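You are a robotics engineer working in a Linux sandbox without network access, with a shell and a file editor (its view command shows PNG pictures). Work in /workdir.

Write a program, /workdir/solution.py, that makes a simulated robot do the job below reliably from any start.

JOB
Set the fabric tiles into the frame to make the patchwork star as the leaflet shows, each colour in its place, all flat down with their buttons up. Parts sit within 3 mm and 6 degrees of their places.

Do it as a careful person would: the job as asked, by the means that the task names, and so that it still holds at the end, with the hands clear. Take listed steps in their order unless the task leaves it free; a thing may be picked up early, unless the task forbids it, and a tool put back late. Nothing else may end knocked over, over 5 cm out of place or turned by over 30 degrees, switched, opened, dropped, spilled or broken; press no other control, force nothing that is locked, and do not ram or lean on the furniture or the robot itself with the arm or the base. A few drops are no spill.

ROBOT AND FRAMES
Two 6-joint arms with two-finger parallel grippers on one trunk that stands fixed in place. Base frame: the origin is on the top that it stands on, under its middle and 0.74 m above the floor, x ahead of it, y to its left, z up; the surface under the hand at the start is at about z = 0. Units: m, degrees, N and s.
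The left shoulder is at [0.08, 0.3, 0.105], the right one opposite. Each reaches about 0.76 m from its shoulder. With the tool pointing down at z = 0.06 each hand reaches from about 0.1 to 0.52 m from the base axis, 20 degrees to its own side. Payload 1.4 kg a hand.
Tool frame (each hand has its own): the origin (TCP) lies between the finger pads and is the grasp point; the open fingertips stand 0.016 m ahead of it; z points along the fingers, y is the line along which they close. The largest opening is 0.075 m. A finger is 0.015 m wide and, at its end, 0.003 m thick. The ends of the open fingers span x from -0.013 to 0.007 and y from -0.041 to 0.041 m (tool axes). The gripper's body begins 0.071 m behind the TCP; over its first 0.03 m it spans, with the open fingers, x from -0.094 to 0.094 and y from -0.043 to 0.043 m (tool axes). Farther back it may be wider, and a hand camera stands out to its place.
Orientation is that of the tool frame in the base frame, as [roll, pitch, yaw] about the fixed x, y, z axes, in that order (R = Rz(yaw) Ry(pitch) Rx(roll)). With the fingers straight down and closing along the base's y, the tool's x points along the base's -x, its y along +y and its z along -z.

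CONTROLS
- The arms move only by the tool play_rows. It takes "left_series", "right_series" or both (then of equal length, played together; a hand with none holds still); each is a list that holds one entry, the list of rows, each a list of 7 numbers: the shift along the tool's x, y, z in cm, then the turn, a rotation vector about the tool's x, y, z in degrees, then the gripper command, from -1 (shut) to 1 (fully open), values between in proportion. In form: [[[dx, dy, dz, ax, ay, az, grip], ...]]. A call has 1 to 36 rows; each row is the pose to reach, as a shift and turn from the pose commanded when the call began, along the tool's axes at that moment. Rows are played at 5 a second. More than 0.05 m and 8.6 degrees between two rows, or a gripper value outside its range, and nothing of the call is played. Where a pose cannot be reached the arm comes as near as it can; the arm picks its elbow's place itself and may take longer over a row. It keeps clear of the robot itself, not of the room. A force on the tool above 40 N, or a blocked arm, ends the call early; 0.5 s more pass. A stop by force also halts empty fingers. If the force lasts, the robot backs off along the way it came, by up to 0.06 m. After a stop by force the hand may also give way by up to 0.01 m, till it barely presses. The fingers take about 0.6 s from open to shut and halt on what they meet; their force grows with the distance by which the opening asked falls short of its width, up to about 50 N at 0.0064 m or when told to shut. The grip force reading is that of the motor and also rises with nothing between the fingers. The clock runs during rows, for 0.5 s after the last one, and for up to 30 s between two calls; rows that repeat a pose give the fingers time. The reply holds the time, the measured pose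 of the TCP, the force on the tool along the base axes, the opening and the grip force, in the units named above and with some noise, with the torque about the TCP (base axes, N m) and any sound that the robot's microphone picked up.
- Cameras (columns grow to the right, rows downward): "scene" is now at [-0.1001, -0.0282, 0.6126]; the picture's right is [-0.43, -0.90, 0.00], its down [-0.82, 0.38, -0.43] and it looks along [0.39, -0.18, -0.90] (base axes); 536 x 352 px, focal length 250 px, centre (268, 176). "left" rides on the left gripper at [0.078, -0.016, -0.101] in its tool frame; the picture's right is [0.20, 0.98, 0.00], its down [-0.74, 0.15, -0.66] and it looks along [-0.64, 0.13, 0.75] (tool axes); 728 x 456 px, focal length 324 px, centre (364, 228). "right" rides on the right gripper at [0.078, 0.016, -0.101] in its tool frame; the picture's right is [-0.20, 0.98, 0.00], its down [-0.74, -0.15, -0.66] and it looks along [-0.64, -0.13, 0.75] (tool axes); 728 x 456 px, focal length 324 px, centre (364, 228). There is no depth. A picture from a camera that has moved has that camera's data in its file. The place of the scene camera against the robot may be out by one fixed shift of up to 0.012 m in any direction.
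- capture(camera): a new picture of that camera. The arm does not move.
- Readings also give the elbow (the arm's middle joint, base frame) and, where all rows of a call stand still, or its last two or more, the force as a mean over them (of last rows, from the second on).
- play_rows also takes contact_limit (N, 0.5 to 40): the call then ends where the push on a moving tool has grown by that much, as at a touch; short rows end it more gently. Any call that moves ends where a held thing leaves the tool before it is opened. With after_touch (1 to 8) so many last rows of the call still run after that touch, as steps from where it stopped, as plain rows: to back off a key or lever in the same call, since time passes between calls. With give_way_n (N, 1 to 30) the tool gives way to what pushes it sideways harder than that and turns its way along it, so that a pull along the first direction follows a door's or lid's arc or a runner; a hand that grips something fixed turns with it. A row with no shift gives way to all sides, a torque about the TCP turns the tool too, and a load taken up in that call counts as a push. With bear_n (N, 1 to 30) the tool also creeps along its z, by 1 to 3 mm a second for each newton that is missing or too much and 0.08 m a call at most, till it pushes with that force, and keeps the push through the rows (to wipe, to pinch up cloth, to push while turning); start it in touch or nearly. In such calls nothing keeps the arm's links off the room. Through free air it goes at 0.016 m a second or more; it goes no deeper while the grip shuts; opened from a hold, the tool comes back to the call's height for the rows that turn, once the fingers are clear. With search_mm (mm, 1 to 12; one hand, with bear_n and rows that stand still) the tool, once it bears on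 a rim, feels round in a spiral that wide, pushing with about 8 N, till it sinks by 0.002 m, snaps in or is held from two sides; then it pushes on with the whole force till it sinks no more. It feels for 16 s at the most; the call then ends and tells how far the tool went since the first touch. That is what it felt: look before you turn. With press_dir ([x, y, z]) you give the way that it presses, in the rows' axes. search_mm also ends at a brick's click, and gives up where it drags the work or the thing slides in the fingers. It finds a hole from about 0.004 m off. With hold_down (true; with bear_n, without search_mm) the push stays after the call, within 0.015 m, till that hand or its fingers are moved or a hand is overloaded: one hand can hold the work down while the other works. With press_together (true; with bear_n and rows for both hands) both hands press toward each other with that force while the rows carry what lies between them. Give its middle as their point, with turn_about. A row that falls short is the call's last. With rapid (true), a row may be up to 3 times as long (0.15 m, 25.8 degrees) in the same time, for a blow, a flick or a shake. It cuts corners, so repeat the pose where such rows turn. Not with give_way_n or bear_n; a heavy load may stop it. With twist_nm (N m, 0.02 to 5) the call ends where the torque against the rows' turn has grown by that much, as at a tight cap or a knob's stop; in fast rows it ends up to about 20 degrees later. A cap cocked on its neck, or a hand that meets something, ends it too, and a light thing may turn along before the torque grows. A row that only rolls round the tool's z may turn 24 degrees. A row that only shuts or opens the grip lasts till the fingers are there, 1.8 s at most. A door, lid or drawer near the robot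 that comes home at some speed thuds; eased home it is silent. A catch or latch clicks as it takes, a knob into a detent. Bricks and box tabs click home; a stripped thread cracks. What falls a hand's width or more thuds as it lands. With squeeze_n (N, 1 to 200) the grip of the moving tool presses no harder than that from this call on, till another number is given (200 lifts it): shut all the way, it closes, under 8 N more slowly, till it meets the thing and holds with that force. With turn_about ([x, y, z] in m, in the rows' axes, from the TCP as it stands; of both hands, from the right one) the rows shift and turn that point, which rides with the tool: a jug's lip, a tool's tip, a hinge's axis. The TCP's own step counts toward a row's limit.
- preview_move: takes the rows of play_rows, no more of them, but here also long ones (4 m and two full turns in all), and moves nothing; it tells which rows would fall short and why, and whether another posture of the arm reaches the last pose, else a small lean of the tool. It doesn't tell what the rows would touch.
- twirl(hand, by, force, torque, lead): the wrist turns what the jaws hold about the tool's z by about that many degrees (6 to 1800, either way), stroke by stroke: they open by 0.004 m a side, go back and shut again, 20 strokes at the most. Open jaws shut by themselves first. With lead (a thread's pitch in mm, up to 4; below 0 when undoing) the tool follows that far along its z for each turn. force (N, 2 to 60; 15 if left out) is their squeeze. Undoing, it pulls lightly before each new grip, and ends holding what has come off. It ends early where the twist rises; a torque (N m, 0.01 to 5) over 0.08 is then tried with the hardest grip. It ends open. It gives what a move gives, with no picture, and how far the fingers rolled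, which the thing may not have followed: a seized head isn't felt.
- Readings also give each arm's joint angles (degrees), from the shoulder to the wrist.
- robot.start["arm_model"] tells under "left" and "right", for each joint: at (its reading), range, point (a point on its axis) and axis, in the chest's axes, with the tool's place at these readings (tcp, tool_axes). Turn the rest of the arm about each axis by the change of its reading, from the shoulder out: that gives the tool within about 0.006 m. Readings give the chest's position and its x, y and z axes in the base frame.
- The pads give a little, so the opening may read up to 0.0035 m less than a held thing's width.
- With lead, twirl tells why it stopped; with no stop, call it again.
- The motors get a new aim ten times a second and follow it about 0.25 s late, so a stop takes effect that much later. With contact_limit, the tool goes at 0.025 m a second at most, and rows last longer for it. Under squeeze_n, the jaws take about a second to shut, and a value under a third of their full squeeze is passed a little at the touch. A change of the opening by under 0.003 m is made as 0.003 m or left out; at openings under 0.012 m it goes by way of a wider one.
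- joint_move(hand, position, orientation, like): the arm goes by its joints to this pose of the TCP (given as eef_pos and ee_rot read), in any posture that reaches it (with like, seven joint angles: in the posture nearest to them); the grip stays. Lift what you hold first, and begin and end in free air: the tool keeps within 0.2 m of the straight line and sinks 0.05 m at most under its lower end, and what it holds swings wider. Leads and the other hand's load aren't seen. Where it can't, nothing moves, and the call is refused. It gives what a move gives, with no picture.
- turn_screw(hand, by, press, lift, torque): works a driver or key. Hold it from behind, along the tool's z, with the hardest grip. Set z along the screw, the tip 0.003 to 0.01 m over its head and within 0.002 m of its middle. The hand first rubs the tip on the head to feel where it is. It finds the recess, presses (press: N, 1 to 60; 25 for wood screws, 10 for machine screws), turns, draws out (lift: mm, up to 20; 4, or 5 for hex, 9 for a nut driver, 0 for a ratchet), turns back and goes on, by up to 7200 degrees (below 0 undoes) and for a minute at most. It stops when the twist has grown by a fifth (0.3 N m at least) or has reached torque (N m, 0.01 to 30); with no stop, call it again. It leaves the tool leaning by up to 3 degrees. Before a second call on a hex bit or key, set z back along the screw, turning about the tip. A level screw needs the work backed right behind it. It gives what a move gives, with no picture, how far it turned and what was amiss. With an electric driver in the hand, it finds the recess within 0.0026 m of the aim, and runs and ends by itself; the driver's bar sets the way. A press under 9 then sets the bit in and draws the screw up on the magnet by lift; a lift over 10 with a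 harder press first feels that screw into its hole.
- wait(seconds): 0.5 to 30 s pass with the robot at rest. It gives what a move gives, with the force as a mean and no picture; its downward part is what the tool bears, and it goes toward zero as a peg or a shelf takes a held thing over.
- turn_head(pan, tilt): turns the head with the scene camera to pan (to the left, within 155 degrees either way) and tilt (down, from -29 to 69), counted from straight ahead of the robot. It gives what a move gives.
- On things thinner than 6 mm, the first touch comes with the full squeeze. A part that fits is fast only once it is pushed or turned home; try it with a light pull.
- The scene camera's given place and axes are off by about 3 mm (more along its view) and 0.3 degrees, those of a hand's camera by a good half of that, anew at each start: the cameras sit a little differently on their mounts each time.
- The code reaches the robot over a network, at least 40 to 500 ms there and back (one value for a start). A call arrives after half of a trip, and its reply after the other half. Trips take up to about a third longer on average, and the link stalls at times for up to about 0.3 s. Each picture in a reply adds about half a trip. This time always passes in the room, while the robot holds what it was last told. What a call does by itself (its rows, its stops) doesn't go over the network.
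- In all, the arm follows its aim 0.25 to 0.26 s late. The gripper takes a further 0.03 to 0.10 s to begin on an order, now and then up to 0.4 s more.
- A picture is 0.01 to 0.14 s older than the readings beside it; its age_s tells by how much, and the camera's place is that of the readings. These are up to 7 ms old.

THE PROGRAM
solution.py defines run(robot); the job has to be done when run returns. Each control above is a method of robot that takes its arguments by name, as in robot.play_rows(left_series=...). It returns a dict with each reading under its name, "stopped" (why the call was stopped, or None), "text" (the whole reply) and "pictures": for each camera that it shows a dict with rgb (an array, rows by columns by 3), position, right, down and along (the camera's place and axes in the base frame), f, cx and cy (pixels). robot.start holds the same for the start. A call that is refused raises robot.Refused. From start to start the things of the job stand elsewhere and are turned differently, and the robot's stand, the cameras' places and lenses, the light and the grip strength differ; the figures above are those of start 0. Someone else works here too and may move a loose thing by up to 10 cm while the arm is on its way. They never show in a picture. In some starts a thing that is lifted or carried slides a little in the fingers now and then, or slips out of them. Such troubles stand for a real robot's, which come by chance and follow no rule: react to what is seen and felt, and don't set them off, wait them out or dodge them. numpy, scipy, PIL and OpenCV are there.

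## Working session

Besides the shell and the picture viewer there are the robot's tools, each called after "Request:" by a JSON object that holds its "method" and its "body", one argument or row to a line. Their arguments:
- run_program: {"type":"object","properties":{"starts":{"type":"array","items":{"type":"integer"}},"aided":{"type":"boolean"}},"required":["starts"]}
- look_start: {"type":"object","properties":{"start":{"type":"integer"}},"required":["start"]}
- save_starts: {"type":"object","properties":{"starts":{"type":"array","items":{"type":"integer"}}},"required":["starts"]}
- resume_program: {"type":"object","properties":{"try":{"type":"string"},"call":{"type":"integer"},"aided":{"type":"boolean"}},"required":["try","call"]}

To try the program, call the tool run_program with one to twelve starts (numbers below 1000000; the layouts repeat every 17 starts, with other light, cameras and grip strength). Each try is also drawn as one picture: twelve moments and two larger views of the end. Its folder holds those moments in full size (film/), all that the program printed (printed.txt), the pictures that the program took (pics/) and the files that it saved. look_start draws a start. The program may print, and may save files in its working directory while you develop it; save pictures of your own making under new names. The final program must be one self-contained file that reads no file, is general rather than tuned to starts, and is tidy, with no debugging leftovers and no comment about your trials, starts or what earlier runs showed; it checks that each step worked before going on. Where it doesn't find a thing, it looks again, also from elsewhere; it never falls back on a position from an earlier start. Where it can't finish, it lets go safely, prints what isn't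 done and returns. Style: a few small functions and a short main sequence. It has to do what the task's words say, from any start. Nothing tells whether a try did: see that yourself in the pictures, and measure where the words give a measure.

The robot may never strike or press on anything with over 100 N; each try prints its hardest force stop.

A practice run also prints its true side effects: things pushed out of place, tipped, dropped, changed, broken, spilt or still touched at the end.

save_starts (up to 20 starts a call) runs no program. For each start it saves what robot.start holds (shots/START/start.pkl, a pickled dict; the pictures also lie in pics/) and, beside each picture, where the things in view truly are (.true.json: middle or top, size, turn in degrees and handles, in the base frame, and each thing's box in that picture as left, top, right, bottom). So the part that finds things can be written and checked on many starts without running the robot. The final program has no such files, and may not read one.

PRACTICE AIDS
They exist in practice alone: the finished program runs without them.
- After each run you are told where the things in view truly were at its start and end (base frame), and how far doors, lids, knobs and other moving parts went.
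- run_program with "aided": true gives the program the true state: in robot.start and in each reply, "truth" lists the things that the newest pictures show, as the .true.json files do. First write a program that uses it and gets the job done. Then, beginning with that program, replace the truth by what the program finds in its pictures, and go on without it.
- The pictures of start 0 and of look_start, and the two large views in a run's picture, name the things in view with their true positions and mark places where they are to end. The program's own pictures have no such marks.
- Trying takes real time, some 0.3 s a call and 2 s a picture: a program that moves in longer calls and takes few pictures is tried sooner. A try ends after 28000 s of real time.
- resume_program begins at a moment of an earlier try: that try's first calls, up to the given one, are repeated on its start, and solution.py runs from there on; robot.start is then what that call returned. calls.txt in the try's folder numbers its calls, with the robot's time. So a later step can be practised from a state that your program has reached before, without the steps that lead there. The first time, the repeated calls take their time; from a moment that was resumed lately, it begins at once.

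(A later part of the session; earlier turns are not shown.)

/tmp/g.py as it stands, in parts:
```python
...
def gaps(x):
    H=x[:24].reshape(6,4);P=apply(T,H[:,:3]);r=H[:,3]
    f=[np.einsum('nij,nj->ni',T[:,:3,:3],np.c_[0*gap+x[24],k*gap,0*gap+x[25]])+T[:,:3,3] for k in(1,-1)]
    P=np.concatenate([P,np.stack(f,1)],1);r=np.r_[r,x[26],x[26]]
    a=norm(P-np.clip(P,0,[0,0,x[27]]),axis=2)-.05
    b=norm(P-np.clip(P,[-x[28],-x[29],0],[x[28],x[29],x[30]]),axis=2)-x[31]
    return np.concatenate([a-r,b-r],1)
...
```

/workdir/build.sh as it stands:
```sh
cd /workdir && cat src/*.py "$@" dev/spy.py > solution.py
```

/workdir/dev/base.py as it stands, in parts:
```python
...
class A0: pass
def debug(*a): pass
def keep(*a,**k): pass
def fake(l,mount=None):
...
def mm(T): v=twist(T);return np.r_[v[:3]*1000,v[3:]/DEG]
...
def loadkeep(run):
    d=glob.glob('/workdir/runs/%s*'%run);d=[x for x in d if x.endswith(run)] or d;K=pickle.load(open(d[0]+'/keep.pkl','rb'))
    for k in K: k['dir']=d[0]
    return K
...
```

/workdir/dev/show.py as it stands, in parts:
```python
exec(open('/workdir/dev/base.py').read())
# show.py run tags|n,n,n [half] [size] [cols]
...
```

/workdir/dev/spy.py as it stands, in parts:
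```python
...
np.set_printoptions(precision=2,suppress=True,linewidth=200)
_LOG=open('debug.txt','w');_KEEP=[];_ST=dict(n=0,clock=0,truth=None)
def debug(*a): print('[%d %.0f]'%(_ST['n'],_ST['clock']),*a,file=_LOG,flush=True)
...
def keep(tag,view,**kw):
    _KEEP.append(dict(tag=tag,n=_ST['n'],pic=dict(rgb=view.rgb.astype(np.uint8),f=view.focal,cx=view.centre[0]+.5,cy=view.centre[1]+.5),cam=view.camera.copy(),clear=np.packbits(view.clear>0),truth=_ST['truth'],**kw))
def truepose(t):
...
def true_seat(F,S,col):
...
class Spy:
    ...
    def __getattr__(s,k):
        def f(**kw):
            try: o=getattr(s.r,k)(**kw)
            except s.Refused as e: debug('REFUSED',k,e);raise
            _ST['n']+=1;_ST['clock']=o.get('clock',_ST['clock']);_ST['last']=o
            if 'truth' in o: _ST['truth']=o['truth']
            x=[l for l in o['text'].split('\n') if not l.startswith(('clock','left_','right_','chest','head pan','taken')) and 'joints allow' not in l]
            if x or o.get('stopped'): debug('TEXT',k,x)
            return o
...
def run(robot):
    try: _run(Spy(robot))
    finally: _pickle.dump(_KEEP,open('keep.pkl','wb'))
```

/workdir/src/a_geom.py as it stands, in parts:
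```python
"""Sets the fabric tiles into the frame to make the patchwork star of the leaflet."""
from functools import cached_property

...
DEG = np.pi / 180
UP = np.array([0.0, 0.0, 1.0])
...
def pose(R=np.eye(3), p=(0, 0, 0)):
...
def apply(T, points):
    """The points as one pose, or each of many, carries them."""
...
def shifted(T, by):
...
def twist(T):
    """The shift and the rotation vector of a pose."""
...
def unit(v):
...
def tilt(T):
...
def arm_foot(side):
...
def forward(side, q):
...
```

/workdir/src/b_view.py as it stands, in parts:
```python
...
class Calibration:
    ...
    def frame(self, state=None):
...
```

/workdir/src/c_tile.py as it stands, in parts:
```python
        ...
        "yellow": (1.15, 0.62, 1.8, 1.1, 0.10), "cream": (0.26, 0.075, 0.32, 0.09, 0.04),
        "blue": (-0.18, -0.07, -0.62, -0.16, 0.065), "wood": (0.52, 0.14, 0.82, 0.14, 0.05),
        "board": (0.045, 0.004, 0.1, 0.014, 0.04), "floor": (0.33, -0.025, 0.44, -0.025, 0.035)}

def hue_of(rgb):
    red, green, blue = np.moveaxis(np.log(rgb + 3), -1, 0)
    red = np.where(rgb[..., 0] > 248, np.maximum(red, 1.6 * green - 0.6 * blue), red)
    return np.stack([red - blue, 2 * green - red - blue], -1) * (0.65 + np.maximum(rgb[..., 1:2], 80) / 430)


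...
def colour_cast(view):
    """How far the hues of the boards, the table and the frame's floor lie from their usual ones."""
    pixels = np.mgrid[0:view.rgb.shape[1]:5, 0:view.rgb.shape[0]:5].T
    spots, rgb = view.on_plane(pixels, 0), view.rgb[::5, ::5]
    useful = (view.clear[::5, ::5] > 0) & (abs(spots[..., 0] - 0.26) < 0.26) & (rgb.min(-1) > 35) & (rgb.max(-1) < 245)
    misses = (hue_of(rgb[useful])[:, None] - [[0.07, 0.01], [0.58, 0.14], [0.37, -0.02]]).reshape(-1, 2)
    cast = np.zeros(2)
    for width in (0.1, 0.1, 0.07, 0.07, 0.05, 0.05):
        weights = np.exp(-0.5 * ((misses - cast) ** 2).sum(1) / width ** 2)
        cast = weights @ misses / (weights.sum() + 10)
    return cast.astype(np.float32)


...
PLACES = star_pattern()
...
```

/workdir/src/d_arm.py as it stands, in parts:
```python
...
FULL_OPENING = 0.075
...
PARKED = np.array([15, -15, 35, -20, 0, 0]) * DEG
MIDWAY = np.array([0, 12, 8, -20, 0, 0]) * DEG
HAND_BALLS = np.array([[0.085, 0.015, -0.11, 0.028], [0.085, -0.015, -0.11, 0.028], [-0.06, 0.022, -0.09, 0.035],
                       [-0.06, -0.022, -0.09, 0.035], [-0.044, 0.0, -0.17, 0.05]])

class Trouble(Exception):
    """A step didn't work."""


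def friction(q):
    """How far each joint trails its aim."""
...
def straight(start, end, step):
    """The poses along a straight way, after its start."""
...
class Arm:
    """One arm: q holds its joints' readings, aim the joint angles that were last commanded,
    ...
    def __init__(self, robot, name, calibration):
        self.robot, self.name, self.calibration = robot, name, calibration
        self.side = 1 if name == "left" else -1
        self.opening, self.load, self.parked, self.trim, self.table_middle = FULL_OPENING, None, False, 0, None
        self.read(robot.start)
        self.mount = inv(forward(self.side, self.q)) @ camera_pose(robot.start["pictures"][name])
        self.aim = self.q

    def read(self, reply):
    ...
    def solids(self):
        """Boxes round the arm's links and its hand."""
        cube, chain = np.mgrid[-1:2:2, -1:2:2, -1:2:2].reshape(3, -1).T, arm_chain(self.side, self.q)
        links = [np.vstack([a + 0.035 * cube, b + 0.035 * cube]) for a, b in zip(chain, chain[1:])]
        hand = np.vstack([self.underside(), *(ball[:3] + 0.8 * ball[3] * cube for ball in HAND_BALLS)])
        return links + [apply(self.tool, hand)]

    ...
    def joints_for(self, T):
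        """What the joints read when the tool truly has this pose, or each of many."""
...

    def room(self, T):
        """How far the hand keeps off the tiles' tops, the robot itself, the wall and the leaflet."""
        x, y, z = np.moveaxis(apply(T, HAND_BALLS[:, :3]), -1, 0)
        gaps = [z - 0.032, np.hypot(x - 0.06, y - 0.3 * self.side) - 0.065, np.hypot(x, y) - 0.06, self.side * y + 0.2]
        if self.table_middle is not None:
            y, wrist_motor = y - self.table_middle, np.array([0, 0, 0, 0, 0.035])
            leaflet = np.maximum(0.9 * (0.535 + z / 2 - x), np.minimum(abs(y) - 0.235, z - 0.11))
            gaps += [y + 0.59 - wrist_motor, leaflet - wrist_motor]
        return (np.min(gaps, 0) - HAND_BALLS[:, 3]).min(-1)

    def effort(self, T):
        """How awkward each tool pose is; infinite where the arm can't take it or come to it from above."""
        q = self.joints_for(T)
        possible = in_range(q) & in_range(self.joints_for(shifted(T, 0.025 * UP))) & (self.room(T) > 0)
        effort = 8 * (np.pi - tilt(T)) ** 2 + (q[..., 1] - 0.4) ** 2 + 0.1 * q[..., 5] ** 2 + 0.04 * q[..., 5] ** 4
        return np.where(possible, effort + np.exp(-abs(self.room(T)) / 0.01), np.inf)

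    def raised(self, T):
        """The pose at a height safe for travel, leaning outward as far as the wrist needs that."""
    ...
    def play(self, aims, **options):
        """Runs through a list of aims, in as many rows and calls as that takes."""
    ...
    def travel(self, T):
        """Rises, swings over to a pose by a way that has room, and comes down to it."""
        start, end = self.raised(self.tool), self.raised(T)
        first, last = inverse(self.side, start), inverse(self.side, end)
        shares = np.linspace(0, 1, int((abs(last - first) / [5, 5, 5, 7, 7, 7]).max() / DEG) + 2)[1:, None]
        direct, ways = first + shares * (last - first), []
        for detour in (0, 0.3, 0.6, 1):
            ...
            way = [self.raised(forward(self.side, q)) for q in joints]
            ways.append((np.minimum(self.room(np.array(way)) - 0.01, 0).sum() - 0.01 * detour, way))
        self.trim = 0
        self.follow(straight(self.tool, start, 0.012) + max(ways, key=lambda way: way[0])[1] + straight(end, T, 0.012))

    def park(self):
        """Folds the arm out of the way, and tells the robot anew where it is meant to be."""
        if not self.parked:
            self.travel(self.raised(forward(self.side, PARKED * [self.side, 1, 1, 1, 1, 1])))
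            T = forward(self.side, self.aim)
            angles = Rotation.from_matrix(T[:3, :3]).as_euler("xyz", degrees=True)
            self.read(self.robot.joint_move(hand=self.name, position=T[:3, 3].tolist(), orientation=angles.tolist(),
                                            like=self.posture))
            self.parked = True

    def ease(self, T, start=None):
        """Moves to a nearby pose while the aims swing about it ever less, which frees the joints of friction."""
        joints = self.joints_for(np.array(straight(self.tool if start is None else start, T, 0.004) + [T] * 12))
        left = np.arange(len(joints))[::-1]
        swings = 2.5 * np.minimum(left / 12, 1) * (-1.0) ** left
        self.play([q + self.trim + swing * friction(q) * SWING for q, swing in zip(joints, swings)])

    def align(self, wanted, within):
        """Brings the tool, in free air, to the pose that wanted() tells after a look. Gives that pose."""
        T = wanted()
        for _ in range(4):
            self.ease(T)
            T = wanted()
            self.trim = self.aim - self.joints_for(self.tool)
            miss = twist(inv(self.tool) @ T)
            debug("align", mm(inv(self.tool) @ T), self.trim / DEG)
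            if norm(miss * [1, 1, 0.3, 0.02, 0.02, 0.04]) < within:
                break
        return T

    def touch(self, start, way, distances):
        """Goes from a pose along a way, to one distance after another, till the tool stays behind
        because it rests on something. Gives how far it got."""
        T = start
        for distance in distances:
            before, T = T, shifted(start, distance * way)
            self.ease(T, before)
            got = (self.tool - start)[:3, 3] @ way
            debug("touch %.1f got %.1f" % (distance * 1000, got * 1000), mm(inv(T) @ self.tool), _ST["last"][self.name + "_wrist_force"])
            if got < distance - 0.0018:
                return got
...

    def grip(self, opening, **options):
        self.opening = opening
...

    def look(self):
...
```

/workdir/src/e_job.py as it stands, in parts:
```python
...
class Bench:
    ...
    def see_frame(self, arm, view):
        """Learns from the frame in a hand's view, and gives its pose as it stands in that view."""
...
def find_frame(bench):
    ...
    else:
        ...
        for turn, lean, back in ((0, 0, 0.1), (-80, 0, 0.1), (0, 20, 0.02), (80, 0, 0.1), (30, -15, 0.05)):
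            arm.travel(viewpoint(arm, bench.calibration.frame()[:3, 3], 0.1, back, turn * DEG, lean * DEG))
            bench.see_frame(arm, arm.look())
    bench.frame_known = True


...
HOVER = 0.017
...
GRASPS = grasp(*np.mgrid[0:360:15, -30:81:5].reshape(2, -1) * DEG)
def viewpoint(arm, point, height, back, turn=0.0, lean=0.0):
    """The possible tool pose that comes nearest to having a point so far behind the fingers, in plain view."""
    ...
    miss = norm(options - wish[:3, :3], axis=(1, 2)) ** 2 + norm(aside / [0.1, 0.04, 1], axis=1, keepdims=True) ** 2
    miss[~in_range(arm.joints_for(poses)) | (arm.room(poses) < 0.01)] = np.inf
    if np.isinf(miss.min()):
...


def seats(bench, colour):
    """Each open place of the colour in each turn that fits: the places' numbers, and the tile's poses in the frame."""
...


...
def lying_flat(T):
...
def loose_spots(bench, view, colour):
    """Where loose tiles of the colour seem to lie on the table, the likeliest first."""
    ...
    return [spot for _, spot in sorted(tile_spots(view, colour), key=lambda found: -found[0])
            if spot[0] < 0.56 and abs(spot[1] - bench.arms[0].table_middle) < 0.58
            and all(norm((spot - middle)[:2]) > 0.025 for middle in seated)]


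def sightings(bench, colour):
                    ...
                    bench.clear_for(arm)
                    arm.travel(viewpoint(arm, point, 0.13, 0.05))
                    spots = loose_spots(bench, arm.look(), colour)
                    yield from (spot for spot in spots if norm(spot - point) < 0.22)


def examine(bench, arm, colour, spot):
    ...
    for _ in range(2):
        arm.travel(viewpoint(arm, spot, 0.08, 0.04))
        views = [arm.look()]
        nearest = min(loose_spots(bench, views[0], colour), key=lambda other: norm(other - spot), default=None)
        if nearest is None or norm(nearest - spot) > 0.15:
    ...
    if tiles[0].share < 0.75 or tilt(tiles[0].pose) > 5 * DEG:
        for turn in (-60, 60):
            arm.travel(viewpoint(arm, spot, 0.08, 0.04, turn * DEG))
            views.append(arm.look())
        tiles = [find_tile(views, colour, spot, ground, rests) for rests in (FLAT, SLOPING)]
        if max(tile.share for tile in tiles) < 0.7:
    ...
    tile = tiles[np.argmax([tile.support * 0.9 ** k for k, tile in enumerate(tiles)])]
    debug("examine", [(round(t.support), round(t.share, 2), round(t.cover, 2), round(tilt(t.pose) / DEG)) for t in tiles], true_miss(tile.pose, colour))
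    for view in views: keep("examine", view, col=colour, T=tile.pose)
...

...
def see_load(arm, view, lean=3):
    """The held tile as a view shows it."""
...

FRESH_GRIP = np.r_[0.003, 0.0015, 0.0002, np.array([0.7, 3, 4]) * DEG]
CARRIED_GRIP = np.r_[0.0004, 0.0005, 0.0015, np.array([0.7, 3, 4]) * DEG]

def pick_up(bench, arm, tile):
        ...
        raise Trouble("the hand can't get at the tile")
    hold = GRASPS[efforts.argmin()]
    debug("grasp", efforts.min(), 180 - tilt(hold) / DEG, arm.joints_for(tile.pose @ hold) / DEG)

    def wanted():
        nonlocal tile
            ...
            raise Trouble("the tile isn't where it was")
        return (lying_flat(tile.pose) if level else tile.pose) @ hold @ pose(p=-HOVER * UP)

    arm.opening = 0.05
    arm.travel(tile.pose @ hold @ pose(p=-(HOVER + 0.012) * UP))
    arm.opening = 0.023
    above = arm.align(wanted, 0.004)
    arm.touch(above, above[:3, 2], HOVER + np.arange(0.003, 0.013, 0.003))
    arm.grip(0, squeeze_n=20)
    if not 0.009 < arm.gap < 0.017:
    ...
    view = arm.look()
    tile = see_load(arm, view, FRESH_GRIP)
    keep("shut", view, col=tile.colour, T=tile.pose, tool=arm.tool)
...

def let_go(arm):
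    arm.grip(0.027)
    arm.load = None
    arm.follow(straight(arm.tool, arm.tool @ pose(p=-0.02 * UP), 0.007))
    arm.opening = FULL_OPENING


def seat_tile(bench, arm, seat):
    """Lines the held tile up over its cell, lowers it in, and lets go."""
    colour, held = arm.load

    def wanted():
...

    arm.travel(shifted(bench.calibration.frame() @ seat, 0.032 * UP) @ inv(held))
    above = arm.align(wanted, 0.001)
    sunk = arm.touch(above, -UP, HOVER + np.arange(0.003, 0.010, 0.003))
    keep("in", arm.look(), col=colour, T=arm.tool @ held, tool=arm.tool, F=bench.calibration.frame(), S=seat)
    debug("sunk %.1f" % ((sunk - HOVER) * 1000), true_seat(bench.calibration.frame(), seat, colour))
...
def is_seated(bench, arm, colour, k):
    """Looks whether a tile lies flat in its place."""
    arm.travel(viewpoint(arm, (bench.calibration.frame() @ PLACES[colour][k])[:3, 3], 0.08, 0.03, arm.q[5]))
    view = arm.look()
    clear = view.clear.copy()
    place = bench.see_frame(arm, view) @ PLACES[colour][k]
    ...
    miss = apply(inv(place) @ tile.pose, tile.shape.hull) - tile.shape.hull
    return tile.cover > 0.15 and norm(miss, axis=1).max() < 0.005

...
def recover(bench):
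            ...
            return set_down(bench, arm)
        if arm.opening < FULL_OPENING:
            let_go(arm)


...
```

```bash
cd /workdir && python3 - <<'E'
s=open('/tmp/g.py').read()
s=s.replace("b=norm(P-np.clip(P,[-x[28],-x[29],0],[x[28],x[29],x[30]]),axis=2)-x[31]","d=abs(P)-x[28:31];b=norm(np.maximum(d,0),axis=2)+np.minimum(d.max(2),0)-x[31]")
open('/tmp/g.py','w').write(s)
E
python3 /tmp/g.py
```

```text
1.71
[[  93.  -23.  -66.   15.]
 [  91.  -20. -120.   27.]
 [  -7.   27.  -81.   34.]
 [ -50.   -0.  -99.   64.]
 [ -44.    0. -170.   50.]
 [ -44.   -0. -110.   50.]]
[ -4. -40.  41.  96.  65. 131. 115. -51.]
[[61 15 20 17  0  0 44 42]
 [ 6  0  2  6  0  0 32 16]]
[-18.  -5.  -0.   5.  10.]
1.85
[[  93.  -23.  -65.   14.]
 [  89.  -20. -117.   28.]
 [ -53.   18. -100.   43.]
 [ -56.  -12.  -28.   48.]
 [ -44.    0. -170.   50.]
 [ -26.    3. -108.   66.]]
[ -5. -36.  40.  95.  58. 125. 104. -43.]
[[59 18  0  6  0 35 41 37]
 [ 2  2  0  6  0  7 32 16]]
[-18.  -5.  -0.   5.  13.]
1.87
[[  92.  -22.  -66.   16.]
 [ 104.  -17. -105.   18.]
 [ -51.   16.  -81.   45.]
 [ -31.  -79. -105.   -2.]
 [ -44.    0. -170.   50.]
 [  -6.   27.  -80.   34.]]
[ -5. -39.  42.  95.  58. 123. 107. -43.]
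[[55 17  5  6  0 20 44 48]
 [ 8  2  3  0  0  2 32 19]]
[-17.  -6.  -0.   6.  21.]
```

```bash
cd /workdir && python3 - <<'E'
p='/workdir/src/d_arm.py';s=open(p).read()
a=s.index("HAND_BALLS =");b=s.index("class Trouble")
s=s[:a]+'''RUN_UP = np.array([0.8, 0.8, 1.3, 2, 2, 2]) * DEG

# Balls round the left hand's camera, palm and wrist, in the tool's axes; the right hand mirrors them.
HAND_BALLS = np.array([[0.088, -0.02, -0.108, 0.028], [-0.005, 0.03, -0.085, 0.018], [-0.005, -0.03, -0.085, 0.018],
                       [-0.06, 0.022, -0.09, 0.035], [-0.06, -0.022, -0.09, 0.035], [-0.044, 0.0, -0.17, 0.05]])
FINGER_BOX = np.array([[x, y, 0.016] for x in (0.005, -0.035, -0.07) for y in (-0.035, 0.035)])


'''+s[b:]
a=s.index("    def room(self, T):");b=s.index("    def effort(")
s=s[:a]+'''    def room(self, T):
        """How far the hand keeps off the tiles' tops, the robot itself, the wall and the leaflet."""
        x, y, z = np.moveaxis(apply(T, self.balls[:, :3]), -1, 0)
        gaps = [z - 0.032, np.hypot(x - 0.06, y - 0.3 * self.side) - 0.052, np.hypot(x, y) - 0.06, self.side * y + 0.2]
        if self.table_middle is not None:
            y, wrist_motor = y - self.table_middle, np.array([0, 0, 0, 0, 0, 0.035])
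            leaflet = np.maximum(0.9 * (0.535 + z / 2 - x), np.minimum(abs(y) - 0.235, z - 0.11))
            gaps += [y + 0.59 - wrist_motor, leaflet - wrist_motor]
        base_plate = (abs(apply(T, FINGER_BOX) - arm_foot(self.side)) - [0.035, 0.105, 0.07]).max(-1)
        return np.minimum((np.min(gaps, 0) - self.balls[:, 3]).min(-1), base_plate.min(-1))

'''+s[b:]
s=s.replace("for ball in HAND_BALLS)","for ball in self.balls)")
s=s.replace("""        self.side = 1 if name == "left" else -1
""","""        self.side = 1 if name == "left" else -1
        self.balls = HAND_BALLS * [1, self.side, 1, 1]
""")
s=s.replace("self.opening, self.load, self.parked, self.trim, self.table_middle = FULL_OPENING, None, False, 0, None","self.opening, self.load, self.parked, self.table_middle = FULL_OPENING, None, False, None")
s=s.replace("        self.trim = 0\n","")
a=s.index("    def park(self):");b=s.index("    def grip(")
s=s[:a]+'''    def park(self):
        """Folds the arm out of the way. The last bit goes by the joints, after which the aim is known exactly."""
        if not self.parked:
            goal = self.raised(forward(self.side, PARKED * [self.side, 1, 1, 1, 1, 1]))
            with suppress(Trouble):
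                self.travel(goal)
            aim = self.joints_for(goal)
            T = forward(self.side, aim)
            angles = Rotation.from_matrix(T[:3, :3]).as_euler("xyz", degrees=True)
            self.read(self.robot.joint_move(hand=self.name, position=T[:3, 3].tolist(), orientation=angles.tolist(),
                                            like=self.posture))
            self.aim, self.parked = aim, True

    def align(self, T, way, wanted, within):
        """Brings the tool from about T to the pose that wanted() tells after each look, ready to go on
        along a way. Every try takes the same run-up, so that friction holds each joint back alike."""
        ahead = self.joints_for(shifted(T, 0.01 * way)) - self.joints_for(T)
        signs = np.sign(ahead + 0.3 * DEG * np.array([1, 1, 1, -1, -1, 1]))
        lead = drag = signs * friction(self.q)
        for weight in (0.9, 0.7, 0.5, 0.5, 0.5):
            aim = self.joints_for(T) + lead
            self.play([aim - 2 * drag - signs * RUN_UP] * 2 + [aim - k / 4 * signs * RUN_UP for k in (3, 2, 1, 0, 0)])
            T = wanted()
            lead = lead + weight * (self.aim - self.joints_for(self.tool) - lead)
            debug("align", mm(inv(self.tool) @ T), (self.aim - self.q) / DEG)
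            if norm(twist(inv(self.tool) @ T) * [1, 1, 0.15, 0, 0, 0.04]) < within:
                break
        return T

    def touch(self, start, way, distance):
        """Goes on from an aligned pose till the tool stays behind its aim because it rests on something,
        which is expected at about this distance. Gives how far it got."""
        lead, T = self.aim - self.joints_for(self.tool), start
        give = 0.0015 + 0.008 * norm((start[:3, 3] - arm_foot(self.side))[:2])
        for goal in distance + give * np.arange(1.7, 5):
            before, T = T, shifted(start, goal * way)
            self.play(self.joints_for(np.array(straight(before, T, 0.0022) + [T])) + lead)
            got = (self.tool - start)[:3, 3] @ way
            debug("touch %.1f got %.1f" % (goal * 1000, got * 1000), mm(inv(T) @ self.tool), _ST["last"][self.name + "_wrist_force"])
            if got < goal - give:
                return got
        raise Trouble("nothing was felt under the hand")

    def wiggle(self):
        """Circles the soft wrist, which works a pressed tile off a rib and into its cell."""
        phases = np.arange(12)[:, None] * np.pi / 3
        circle = np.sin(phases * [0, 0, 0, 1, 1, 0.75] + [0, 0, 0, 0, np.pi / 2, 0]) * [0, 0, 0, 2.5, 2.5, 3] * DEG
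        self.play([*(self.aim + circle), self.aim, self.aim])

'''+s[b:]
s=s[:s.index("SWING =")]
open(p,'w').write(s)
p='/workdir/src/a_geom.py';s=open(p).read()
s=s.replace("from functools","from contextlib import suppress\nfrom functools");open(p,'w').write(s)

p='/workdir/src/e_job.py';s=open(p).read()
s=s.replace("(arm.room(poses) < 0.01)","(arm.room(poses) < 0.03)")
s=s.replace('''def seats(bench''','''def look_at(arm, point, height=0.08, back=0.05, turn=0.0, lean=0.0):
    T = viewpoint(arm, point, height, back, turn, lean)
    arm.opening = FULL_OPENING
    arm.travel(T)
    return arm.look()


def seats(bench''')
s=s.replace("""            arm.travel(viewpoint(arm, bench.calibration.frame()[:3, 3], 0.1, back, turn * DEG, lean * DEG))
            bench.see_frame(arm, arm.look())
""","""            bench.see_frame(arm, look_at(arm, bench.calibration.frame()[:3, 3], 0.1, back, turn * DEG, lean * DEG))
""")
s=s.replace("""                    arm.travel(viewpoint(arm, point, 0.13, 0.05))
                    spots = loose_spots(bench, arm.look(), colour)
""","""                    spots = loose_spots(bench, look_at(arm, point, 0.13), colour)
""")
s=s.replace("""        arm.travel(viewpoint(arm, spot, 0.08, 0.04))
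        views = [arm.look()]
""","""        views = [look_at(arm, spot)]
""")
s=s.replace("""        for turn in (-60, 60):
            arm.travel(viewpoint(arm, spot, 0.08, 0.04, turn * DEG))
            views.append(arm.look())
""","""        views += [look_at(arm, spot, turn=turn * DEG) for turn in (-60, 60)]
""")
s=s.replace("""            if spot[0] < 0.56 and abs(spot[1] - bench.arms[0].table_middle) < 0.58
""","""            if (aside := abs(spot[1] - bench.arms[0].table_middle)) < 0.58 and spot[0] < (0.57 if aside > 0.24 else 0.512)
""")
s=s.replace("""    arm.opening = 0.05
    arm.travel(tile.pose @ hold @ pose(p=-(HOVER + 0.012) * UP))
    arm.opening = 0.023
    above = arm.align(wanted, 0.004)
    arm.touch(above, above[:3, 2], HOVER + np.arange(0.003, 0.013, 0.003))
""","""    arm.opening, above = 0.023, shifted(tile.pose @ hold, -(HOVER + 0.006) * way)
    arm.travel(shifted(above, -0.008 * way))
    arm.touch(arm.align(above, way, wanted, 0.002), way, HOVER)
""")
s=s.replace("""        return (lying_flat(tile.pose) if level else tile.pose) @ hold @ pose(p=-HOVER * UP)
""","""        return shifted((lying_flat(tile.pose) if level else tile.pose) @ hold, -HOVER * way)
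""")
s=s.replace("""    hold = GRASPS[efforts.argmin()]
""","""    hold = GRASPS[efforts.argmin()]
    jaws = (tile.pose @ hold)[:3, 1]
    way = -UP if level else unit(jaws * jaws[2] - UP)
""")
s=s.replace("tile = see_load(arm, view, FRESH_GRIP)","tile = see_load(arm, view, FRESH_GRIP * [1, 1, 1, 1, 1 if level else 4, 1])")
s=s.replace("np.r_[0.003, 0.0015, 0.0002, np.array([0.7, 3, 4]) * DEG]","np.r_[0.003, 0.0015, 0.0002, np.array([0.3, 0.4, 4]) * DEG]")
s=s.replace("np.r_[0.0004, 0.0005, 0.0015, np.array([0.7, 3, 4]) * DEG]","np.r_[0.0004, 0.0005, 0.001, np.array([0.3, 0.7, 3]) * DEG]")
s=s.replace("""    arm.opening = FULL_OPENING


def seat_tile""","""

def seat_tile""")
s=s.replace("""    arm.travel(shifted(bench.calibration.frame() @ seat, 0.032 * UP) @ inv(held))
    above = arm.align(wanted, 0.001)
    sunk = arm.touch(above, -UP, HOVER + np.arange(0.003, 0.010, 0.003))
""","""    above = shifted(bench.calibration.frame() @ seat, (HOVER + 0.01) * UP) @ inv(held)
    arm.travel(shifted(above, 0.008 * UP))
    above = arm.align(above, -UP, wanted, 0.0012)
    sunk = arm.touch(above, -UP, HOVER)
""")
s=s.replace("""    let_go(arm)


def is_seated""","""    if sunk < HOVER - 0.002:
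        arm.wiggle()
        arm.look()
        debug("wiggled %.1f" % (((above - arm.tool)[2, 3] - HOVER) * 1000), true_seat(bench.calibration.frame(), seat, colour))
    let_go(arm)


def is_seated""")
s=s.replace("""    arm.travel(viewpoint(arm, (bench.calibration.frame() @ PLACES[colour][k])[:3, 3], 0.08, 0.03, arm.q[5]))
    view = arm.look()
""","""    view = look_at(arm, (bench.calibration.frame() @ PLACES[colour][k])[:3, 3], turn=arm.q[5])
""")
s=s.replace("return tile.cover > 0.15 and norm(miss","return tile.share > 0.4 and norm(miss")
s=s.replace("""        if arm.opening < FULL_OPENING:
            let_go(arm)
""","""        if arm.opening < FULL_OPENING and not arm.parked:
            with suppress(Trouble):
                let_go(arm)
        arm.park()
""")
s=s.replace("[(round(t.support), round(t.share, 2), round(t.cover, 2), round(tilt(t.pose) / DEG)) for t in tiles]",'["%d %.2f %.2f %d" % (t.support, t.share, t.cover, tilt(t.pose) / DEG) for t in tiles]')
open(p,'w').write(s)

p='/workdir/src/c_tile.py';s=open(p).read()
s=s.replace("""    return np.stack([red - blue, 2 * green - red - blue], -1) * (0.65 + np.maximum(rgb[..., 1:2], 80) / 430)
""","""    hue = np.stack([red - blue, 2 * green - red - blue], -1) * (0.65 + np.maximum(rgb[..., 1:2], 80) / 430)
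    return hue - np.float32([0.09, 0]) * np.clip((100 - rgb[..., 1:2]) / 55, 0, 1)
""").replace('"floor": (0.33, -0.025, 0.44, -0.025, 0.035)','"floor": (0.29, -0.025, 0.42, -0.025, 0.035)').replace("[0.37, -0.02]]","[0.34, -0.02]]").replace('"blue": (-0.18, -0.07, -0.62, -0.16, 0.065)','"blue": (-0.2, -0.07, -0.67, -0.16, 0.065)').replace('"board": (0.045,','"board": (0.02,')
open(p,'w').write(s)
p='/workdir/dev/spy.py';s=open(p).read()
s=s.replace("pic=dict(rgb=view.rgb.astype(np.uint8),","shot=_ST['ids'][view.rgb[::40,::40].astype(np.uint8).tobytes()],pic=dict(")
s=s.replace("truth=None)","truth=None,ids={},shots=0)")
s=s.replace("            if 'truth' in o:","            if k=='capture': _ST['ids'][o['pictures'][kw['camera']]['rgb'][::40,::40].tobytes()]=_ST['shots'];_ST['shots']+=1\n            if 'truth' in o:")
s=s.replace("def debug(*a)","_REC=[]\ndef debug(*a)").replace("    finally: _pickle.dump(_KEEP,open('keep.pkl','wb'))","    finally: _pickle.dump(_KEEP,open('keep.pkl','wb'));_pickle.dump(_REC,open('rec.pkl','wb'))")
s+='''_play=Arm.play
def _logged(self,aims,**o):
    before=(self.aim,self.q)
    try: _play(self,aims,**o)
    finally: _REC.append((_ST['n'],self.side,before,np.array(aims),self.q))
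Arm.play=_logged
'''
open(p,'w').write(s)
p='/workdir/dev/base.py';s=open(p).read()
s=s.replace("    for k in K: k['dir']=d[0]","    fs=sorted([f for f in os.listdir(d[0]+'/pics') if f.endswith('png') and not f.startswith('000')],key=lambda f:int(f.split('_')[0]))\n    for k in K:\n        k['dir']=d[0]\n        if 'shot' in k: k['file']=fs[k['shot']]")
open(p,'w').write(s)
E
python3 /tmp/e.py | tail -12; python3 /tmp/b.py | grep -v '^[lr]'
```

```text
82 teal yaw 35 tilt 23 true 109 ['0 0.40 0.14', '2 0.73 0.14']
83 teal yaw 151 tilt 116 true 109 ['1 0.38 0.23', '3 0.58 0.30', '8 0.92 0.36']
110 teal yaw 2 tilt 34 true 36 ['5 0.60 0.27', '18 0.85 0.57']
111 teal yaw 2 tilt 35 true 36 ['0 0.49 -0.07', '26 0.98 0.62']
188 yellow yaw -0 tilt 89 true 90 ['3 0.47 0.42', '3 0.46 0.43', '14 0.66 0.44']
189 yellow yaw -1 tilt 86 true 90 ['0 0.34 0.39', '3 0.47 0.35', '13 0.58 0.52']
0.5649759149551392
[[  0.14   0.39   0.61   0.83   0.9 ]
 [  0.58   0.75   0.87   0.98   1.  ]
 [  0.02   0.1    0.82   2.54 150.95]
 [  0.22   0.57   1.91   4.    85.58]
 [-11.13  -7.12  -2.8    3.33  22.32]]
0 r0 l3 r3 r0 r0 l3 r0 r0 r0 r0 r0 r0 r1 r0 r0 1.4
1 l0 l1 l1 l0 l0 l0 l0 l0 l0 r2 l1 l0 r0 r1 r1 1.2
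2 r1 l2 l4 r0 r0 l2 r0 l3 r0 r0 r0 r0 r0 r0 r0 0.6
3 l0 l1 l0 l0 l0 l0 l1 l0 l0 r0 l0 r0 r0 r0 r1 0.6
4 l0 l1 l0 l0 l0 l0 l0 l1 r0 r2 r0 r0 r0 r1 r0 0.7
5 l0 l1 l0 l0 l0 l0 l0 l0 l1 r0 r1 r0 r1 r0 r0 0.6
6 r1 l7 r0 r1 r0 r3 r1 l7 r0 r0 r1 r0 r0 r2 r0 0.7
7 l0 l1 l0 l0 l1 l0 l1 r0 r0 r0 r0 r0 r0 l0 r1 0.7
8 r1 l6 l6 r0 r0 r2 r0 l6 r0 r0 r0 r0 r0 r0 r0 1.0
9 r1 l3 r0 r1 l1 l2 r0 l2 r0 r0 r0 r0 r0 r0 r0 0.7
10 l0 l1 l0 l0 l0 l0 l1 l0 l0 r1 l0 r0 r0 r0 r1 0.8
11 r1 l3 l3 r1 r0 l2 r0 r0 r0 r0 r0 r0 r3 r0 r0 0.6
12 r1 l5 l6 r2 r2 l3 r0 l6 r0 r0 r0 r0 r0 r2 r0 0.6
13 l0 l0 l0 l0 l1 l1 l1 l1 r0 r0 r0 r0 r0 r1 r0 0.7
14 r1 l3 l4 r0 r0 l4 r0 r1 l1 r0 r0 r0 r0 r0 r0 0.8
15 r1 l7 l6 r0 r0 l3 r0 r1 r1 r0 r0 r0 r0 r0 r0 0.7
16 l0 l1 l0 l0 l0 l0 l0 l0 l1 r1 l0 l1 r0 r0 r1 0.7
```

```bash
cd /workdir && sh build.sh && python3 -c "import ast;ast.parse(open('solution.py').read())"
```

```text
(no output)
```

Request:
{"method": "run_program", "body": {
  "starts": [4,8],
  "aided": true
}}

```text
start 4: the program crashed; ended at 1338 s after 588 calls; force stops 0; side effects: none; picture: runs/015_start4/film.png
truly, at the start (base frame, m): patchwork frame middle [0.319, 0.005, 0.009], turned -85.0 degrees; large square tile middle [0.415, 0.198, 0.02], turned 162.0 degrees; large triangle tile middle [0.499, 0.414, 0.02], turned -139.0 degrees; small triangle tile middle [0.317, 0.394, 0.02], turned -83.0 degrees; small triangle tile middle [0.266, 0.317, 0.02], turned 54.0 degrees; small square tile middle [0.325, 0.185, 0.02], turned -88.0 degrees; large triangle tile middle [0.409, 0.363, 0.02], turned 91.0 degrees; small triangle tile middle [0.224, 0.168, 0.02], turned -107.0 degrees; small square tile middle [0.191, 0.252, 0.017], turned 71.0 degrees; large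 triangle tile middle [0.481, -0.207, 0.02], turned -170.0 degrees; small triangle tile middle [0.156, -0.312, 0.012], turned -121.0 degrees; small square tile middle [0.383, -0.246, 0.02], turned -117.0 degrees; large triangle tile middle [0.358, -0.397, 0.02], turned 20.0 degrees; small triangle tile middle [0.296, -0.321, 0.02], turned -164.0 degrees; small triangle tile middle [0.143, -0.206, 0.012], turned 162.0 degrees; small square tile middle [0.282, -0.434, 0.02], turned 177.0 degrees
truly, at the end (base frame, m): patchwork frame middle [0.319, 0.005, 0.009], turned -85.0 degrees; large square tile middle [0.318, 0.004, 0.022], turned 95.0 degrees; large triangle tile middle [0.231, -0.002, 0.022], turned 141.0 degrees; small triangle tile middle [0.255, -0.027, 0.022], turned 95.0 degrees; small triangle tile middle [0.34, 0.073, 0.022], turned 96.0 degrees; small square tile middle [0.325, 0.185, 0.02], turned -89.0 degrees; large triangle tile middle [0.312, 0.093, 0.022], turned 50.0 degrees; small triangle tile middle [0.383, 0.036, 0.022], turned -87.0 degrees; small triangle tile middle [0.197, 0.368, 0.019], turned -83.0 degrees; small square tile middle [0.191, 0.252, 0.017], turned 71.0 degrees; large triangle tile middle [0.325, -0.083, 0.022], turned -130.0 degrees; small triangle tile middle [0.156, -0.312, 0.012], turned -121.0 degrees; small square tile middle [0.383, -0.246, 0.02], turned -117.0 degrees; large triangle tile middle [0.358, -0.397, 0.02], turned 20.0 degrees; small triangle tile middle [0.351, -0.06, 0.022], turned -176.0 degrees; small triangle tile middle [0.251, 0.025, 0.022], turned -175.0 degrees
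Traceback (most recent call last):
  File "solution.py", line 1222, in run
    try: _run(Spy(robot))
         ~~~~^^^^^^^^^^^^
  File "solution.py", line 1182, in run
    set_colour(bench, colour)
    ~~~~~~~~~~^^^^^^^^^^^^^^^
  File "solution.py", line 1164, in set_colour
    for spot in sightings(bench, colour):
                ~~~~~~~~~^^^^^^^^^^^^^^^
  File "solution.py", line 972, in sightings
    spots = loose_spots(bench, look_at(arm, point, 0.13), colour)
                               ~~~~~~~^^^^^^^^^^^^^^^^^^
  File "solution.py", line 927, in look_at
    arm.travel(T)
    ~~~~~~~~~~^^^
  File "solution.py", line 774, in travel
    self.follow(straight(self.tool, start, 0.012) + max(ways, key=lambda way: way[0])[1] + straight(end, T, 0.012))
    ~~~~~~~~~~~^^^^^^^^^^^^^^^^^^^^^^^^^^^^^^^^^^^^^^^^^^^^^^^^^^^^^^^^^^^^^^^^^^^^^^^^^^^^^^^^^^^^^^^^^^^^^^^^^^^^
  File "solution.py", line 762, in follow
    self.play(aims + [aim])
    ~~~~~~~~~^^^^^^^^^^^^^^
  File "solution.py", line 1227, in _logged
    try: _play(self,aims,**o)
         ~~~~~^^^^^^^^^^^^^^^
  File "solution.py", line 752, in play
    raise Trouble(reply["stopped"] or "a pose was out of reach")
<run_path>.Trouble: a pose was out of reach

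start 8: the program crashed; ended at 120 s after 68 calls; force stops 0; side effects: star teal0 is still touched; picture: runs/015_start8/film.png
truly, at the start (base frame, m): patchwork frame middle [0.327, -0.225, 0.009], turned -87.0 degrees; large square tile middle [0.445, 0.01, 0.02], turned -84.0 degrees; large triangle tile middle [0.47, 0.117, 0.02], turned 1.0 degrees; small triangle tile middle [0.297, 0.154, 0.02], turned -134.0 degrees; small triangle tile middle [0.3, 0.043, 0.02], turned -50.0 degrees; small square tile middle [0.325, -0.015, 0.02], turned -88.0 degrees; large triangle tile middle [0.389, 0.131, 0.02], turned 30.0 degrees; small triangle tile middle [0.175, -0.07, 0.016], turned -84.0 degrees; small triangle tile middle [0.207, 0.192, 0.02], turned 78.0 degrees; small square tile middle [0.201, 0.089, 0.02], turned 97.0 degrees; large triangle tile middle [0.474, -0.385, 0.02], turned -11.0 degrees; small triangle tile middle [0.135, -0.594, 0.012], turned -169.0 degrees; small square tile middle [0.348, -0.49, 0.02], turned -119.0 degrees; large triangle tile middle [0.428, -0.568, 0.02], turned -71.0 degrees; small triangle tile middle [0.241, -0.477, 0.02], turned 27.0 degrees; small triangle tile middle [0.267, -0.402, 0.02], turned 23.0 degrees
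truly, at the end (base frame, m): patchwork frame middle [0.327, -0.225, 0.009], turned -87.0 degrees; large square tile middle [0.326, -0.224, 0.022], turned -177.0 degrees; large triangle tile middle [0.47, 0.117, 0.02], turned 1.0 degrees; small triangle tile middle [0.124, 0.017, 0.03], turned -164.0 degrees; small triangle tile middle [0.3, 0.043, 0.02], turned -50.0 degrees; small square tile middle [0.325, -0.015, 0.02], turned -88.0 degrees; large triangle tile middle [0.389, 0.131, 0.02], turned 30.0 degrees; small triangle tile middle [0.175, -0.07, 0.016], turned -84.0 degrees; small triangle tile middle [0.207, 0.192, 0.02], turned 78.0 degrees; small square tile middle [0.201, 0.089, 0.02], turned 97.0 degrees; large triangle tile middle [0.474, -0.385, 0.02], turned -11.0 degrees; small square tile middle [0.348, -0.49, 0.02], turned -119.0 degrees; large triangle tile middle [0.428, -0.568, 0.02], turned -71.0 degrees; small triangle tile middle [0.241, -0.477, 0.02], turned 27.0 degrees; small triangle tile middle [0.267, -0.402, 0.02], turned 23.0 degrees; small square tile middle [0.221, -0.602, 0.02], turned -61.0 degrees
Traceback (most recent call last):
  File "solution.py", line 1222, in run
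    try: _run(Spy(robot))
         ~~~~^^^^^^^^^^^^
  File "solution.py", line 1182, in run
    set_colour(bench, colour)
    ~~~~~~~~~~^^^^^^^^^^^^^^^
  File "solution.py", line 1167, in set_colour
    spot = bring_home(bench, colour, spot)
  File "solution.py", line 1142, in bring_home
    return set_down(bench, arm)
  File "solution.py", line 1122, in set_down
    arm.touch(arm.align(lambda: shifted(goal, 0.014 * UP), 0.01), -UP, np.arange(0.014, 0.03, 0.003))
              ~~~~~~~~~^^^^^^^^^^^^^^^^^^^^^^^^^^^^^^^^^^^^^^^^^
TypeError: Arm.align() missing 2 required positional arguments: 'wanted' and 'within'
```

```bash
cd /workdir; for r in runs/015*; do echo $r; grep -E "=====|CHECK|TROUBLE|TEXT|sunk|wiggled|set down" $r/debug.txt | sed 's/ F\[.*//' | cut -c1-170 | head -70; done
```

```text
runs/015_start4
[32 65] ===== red left [0.41 0.19 0.02]
[49 100] sunk -2.0 vs true [0. 1. 0.] yaw 0 tilt 0/0
[51 104] wiggled -2.0 vs true [0. 0. 0.] yaw 0 tilt 0/0
[55 109] CHECK 0.91 0.80 [ 0.07 -1.59  0.1  -0.74 -1.26  0.79] vs true [1. 1. 0.] yaw 0 tilt 0/0
[58 115] ===== teal right [ 0.29 -0.32  0.02]
[77 154] sunk -1.5 vs true [0.5 1.6 0. ] yaw 1 tilt 0/0
[81 159] CHECK 0.83 0.40 [-1.91  1.28 -0.02  0.94  1.69 -1.5 ] vs true [0.5 1.6 0. ] yaw 1 tilt 0/0
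[81 159] ===== teal left [0.21 0.16 0.02]
[98 197] sunk -9.7 vs true [-1.3 -2.1 -6. ] yaw -2 tilt 0/1
[100 201] wiggled -9.7 vs true [-2.2 -2.  -6. ] yaw -3 tilt 0/1
[104 206] CHECK 0.70 0.53 [ 0.08  5.24  0.13  0.68  5.   -0.82] vs true [-1.4  0.8 -3. ] yaw -1 tilt 0/9
[104 206] ===== teal left [0.37 0.04 0.01]
[125 252] sunk -5.8 vs true [ 0.9  0.1 -5. ] yaw 5 tilt 0/7
[127 255] wiggled -3.2 vs true [ 0.4 -0.5 -3. ] yaw 1 tilt 0/7
[131 261] CHECK 0.71 0.46 [ 1.38  0.44  0.01 -0.34 -3.2  -4.24] vs true [-0.7  0.4  0. ] yaw 2 tilt 0/0
[131 261] ===== teal right [ 0.15 -0.3   0.02]
[134 268] TEXT play_rows ["right hand out of reach, approached as far as the arm can: row 7 (row 7: the arm would meet the robot's body; short by 0.005 m and 1.0 degrees)
[134 268] TROUBLE a pose was out of reach
[136 271] ===== teal right [ 0.15 -0.3   0.02]
[137 274] TEXT play_rows ["right hand out of reach, approached as far as the arm can: row 8 (row 8: the arm would meet the robot's body; short by 0.004 m and 0.0 degrees)
[137 274] TROUBLE a pose was out of reach
[139 277] ===== teal right [ 0.15 -0.3   0.02]
[140 279] TEXT play_rows ["right hand out of reach, approached as far as the arm can: row 7 (row 7: the arm would meet the robot's body; short by 0.003 m and 0.0 degrees)
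[140 279] TROUBLE a pose was out of reach
[142 283] ===== teal right [ 0.15 -0.3   0.02]
[143 285] TEXT play_rows ["right hand out of reach, approached as far as the arm can: row 6 (row 6: the arm would meet the robot's body; short by 0.004 m and 1.0 degrees)
[143 285] TROUBLE a pose was out of reach
[145 288] ===== teal right [ 0.15 -0.3   0.02]
[146 290] TEXT play_rows ["right hand out of reach, approached as far as the arm can: row 6 (row 6: the arm would meet the robot's body; short by 0.004 m and 1.0 degrees)
[146 290] TROUBLE a pose was out of reach
[152 302] ===== teal left [0.3  0.39 0.02]
[174 348] sunk -2.5 vs true [0.5 0.3 0. ] yaw 0 tilt 0/0
[176 351] wiggled -2.7 vs true [0.4 0.2 0. ] yaw -1 tilt 0/0
[180 356] CHECK 0.94 0.45 [-1.99  0.74  0.03  1.38  1.33  0.03] vs true [0.5 0.3 0. ] yaw 0 tilt 0/0
[192 380] ===== teal right [ 0.15 -0.29  0.02]
[197 394] TEXT play_rows ["right hand out of reach, approached as far as the arm can: row 3 (row 3: the arm would meet the robot's body; short by 0.007 m and 4.0 degrees)
[197 394] TROUBLE a pose was out of reach
[201 401] ===== teal right [ 0.15 -0.29  0.02]
[204 409] TEXT play_rows ["right hand out of reach, approached as far as the arm can: row 4 (row 4: the arm would meet the robot's body; short by 0.009 m and 5.0 degrees)
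[204 409] TROUBLE a pose was out of reach
[208 416] ===== teal right [ 0.15 -0.29  0.02]
[211 423] TEXT play_rows ["right hand out of reach, approached as far as the arm can: row 3 (row 3: the arm would meet the robot's body; short by 0.004 m and 2.0 degrees)
[211 423] TROUBLE a pose was out of reach
[215 430] ===== teal right [ 0.15 -0.29  0.02]
[218 437] TEXT play_rows ["right hand out of reach, approached as far as the arm can: row 3 (row 3: the arm would meet the robot's body; short by 0.004 m and 2.0 degrees)
[218 437] TROUBLE a pose was out of reach
[222 444] ===== teal right [ 0.15 -0.29  0.02]
[225 451] TEXT play_rows ["right hand out of reach, approached as far as the arm can: row 3 (row 3: the arm would meet the robot's body; short by 0.005 m and 3.0 degrees)
[225 451] TROUBLE a pose was out of reach
[248 497] ===== yellow right [ 0.14 -0.2   0.02]
[263 530] sunk -0.8 vs true [-5.2 65.2  0. ] yaw 90 tilt 0/0
[267 536] CHECK 0.68 0.42 [-0.65  0.71 -0.01  2.24  0.29 -0.41] vs true [-5.2 65.2  0. ] yaw 90 tilt 0/0
[267 536] ===== yellow left [0.25 0.3  0.02]
[284 572] sunk -6.3 vs true [-1.1 -0.2 -4. ] yaw -2 tilt 0/0
[286 576] wiggled -3.3 vs true [-1.1 -0.2  0. ] yaw -2 tilt 0/0
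[290 582] CHECK 0.84 0.40 [ 0.67 -1.92  0.07 -1.66 -0.07  1.38] vs true [-1.  -0.1  0. ] yaw -1 tilt 0/0
[290 582] ===== yellow left [0.18 0.35 0.02]
[297 610] TEXT play_rows ["left hand out of reach, approached as far as the arm can: row 33 (row 33: the arm would meet the robot's body; short by 0.007 m and 0.0 degrees
[297 610] TROUBLE a pose was out of reach
[301 617] ===== yellow left [0.18 0.35 0.02]
[308 645] TEXT play_rows ["left hand out of reach, approached as far as the arm can: row 33 (row 33: the arm would meet the robot's body; short by 0.011 m and 0.0 degrees
[308 645] TROUBLE a pose was out of reach
[312 652] ===== yellow left [0.18 0.35 0.02]
[319 679] TEXT play_rows ["left hand out of reach, approached as far as the arm can: row 32 (row 32: the arm would meet the robot's body; short by 0.004 m and 0.0 degrees
[319 679] TROUBLE a pose was out of reach
[323 686] ===== yellow left [0.18 0.35 0.02]
[330 713] TEXT play_rows ["left hand out of reach, approached as far as the arm can: row 33 (row 33: the arm would meet the robot's body; short by 0.009 m and 0.0 degrees
[330 713] TROUBLE a pose was out of reach
[334 720] ===== yellow left [0.18 0.35 0.02]
[341 748] TEXT play_rows ["left hand out of reach, approached as far as the arm can: row 33 (row 33: the arm would meet the robot's body; short by 0.009 m and 0.0 degrees
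runs/015_start8
[32 55] ===== red right [0.44 0.02 0.02]
[49 86] sunk -0.6 vs true [0. 0. 0.] yaw 0 tilt 0/0
[53 92] CHECK 0.63 0.77 [-0.14  0.7   0.34  0.26 -1.53  0.51] vs true [ 1. -1.  0.] yaw 0 tilt 0/0
[56 96] ===== teal left [0.28 0.17 0.02]
[67 114] set down 0.3994297984699358 [0.12 0.03 0.03] 0.005880043609148558 0.036019375724289385
```

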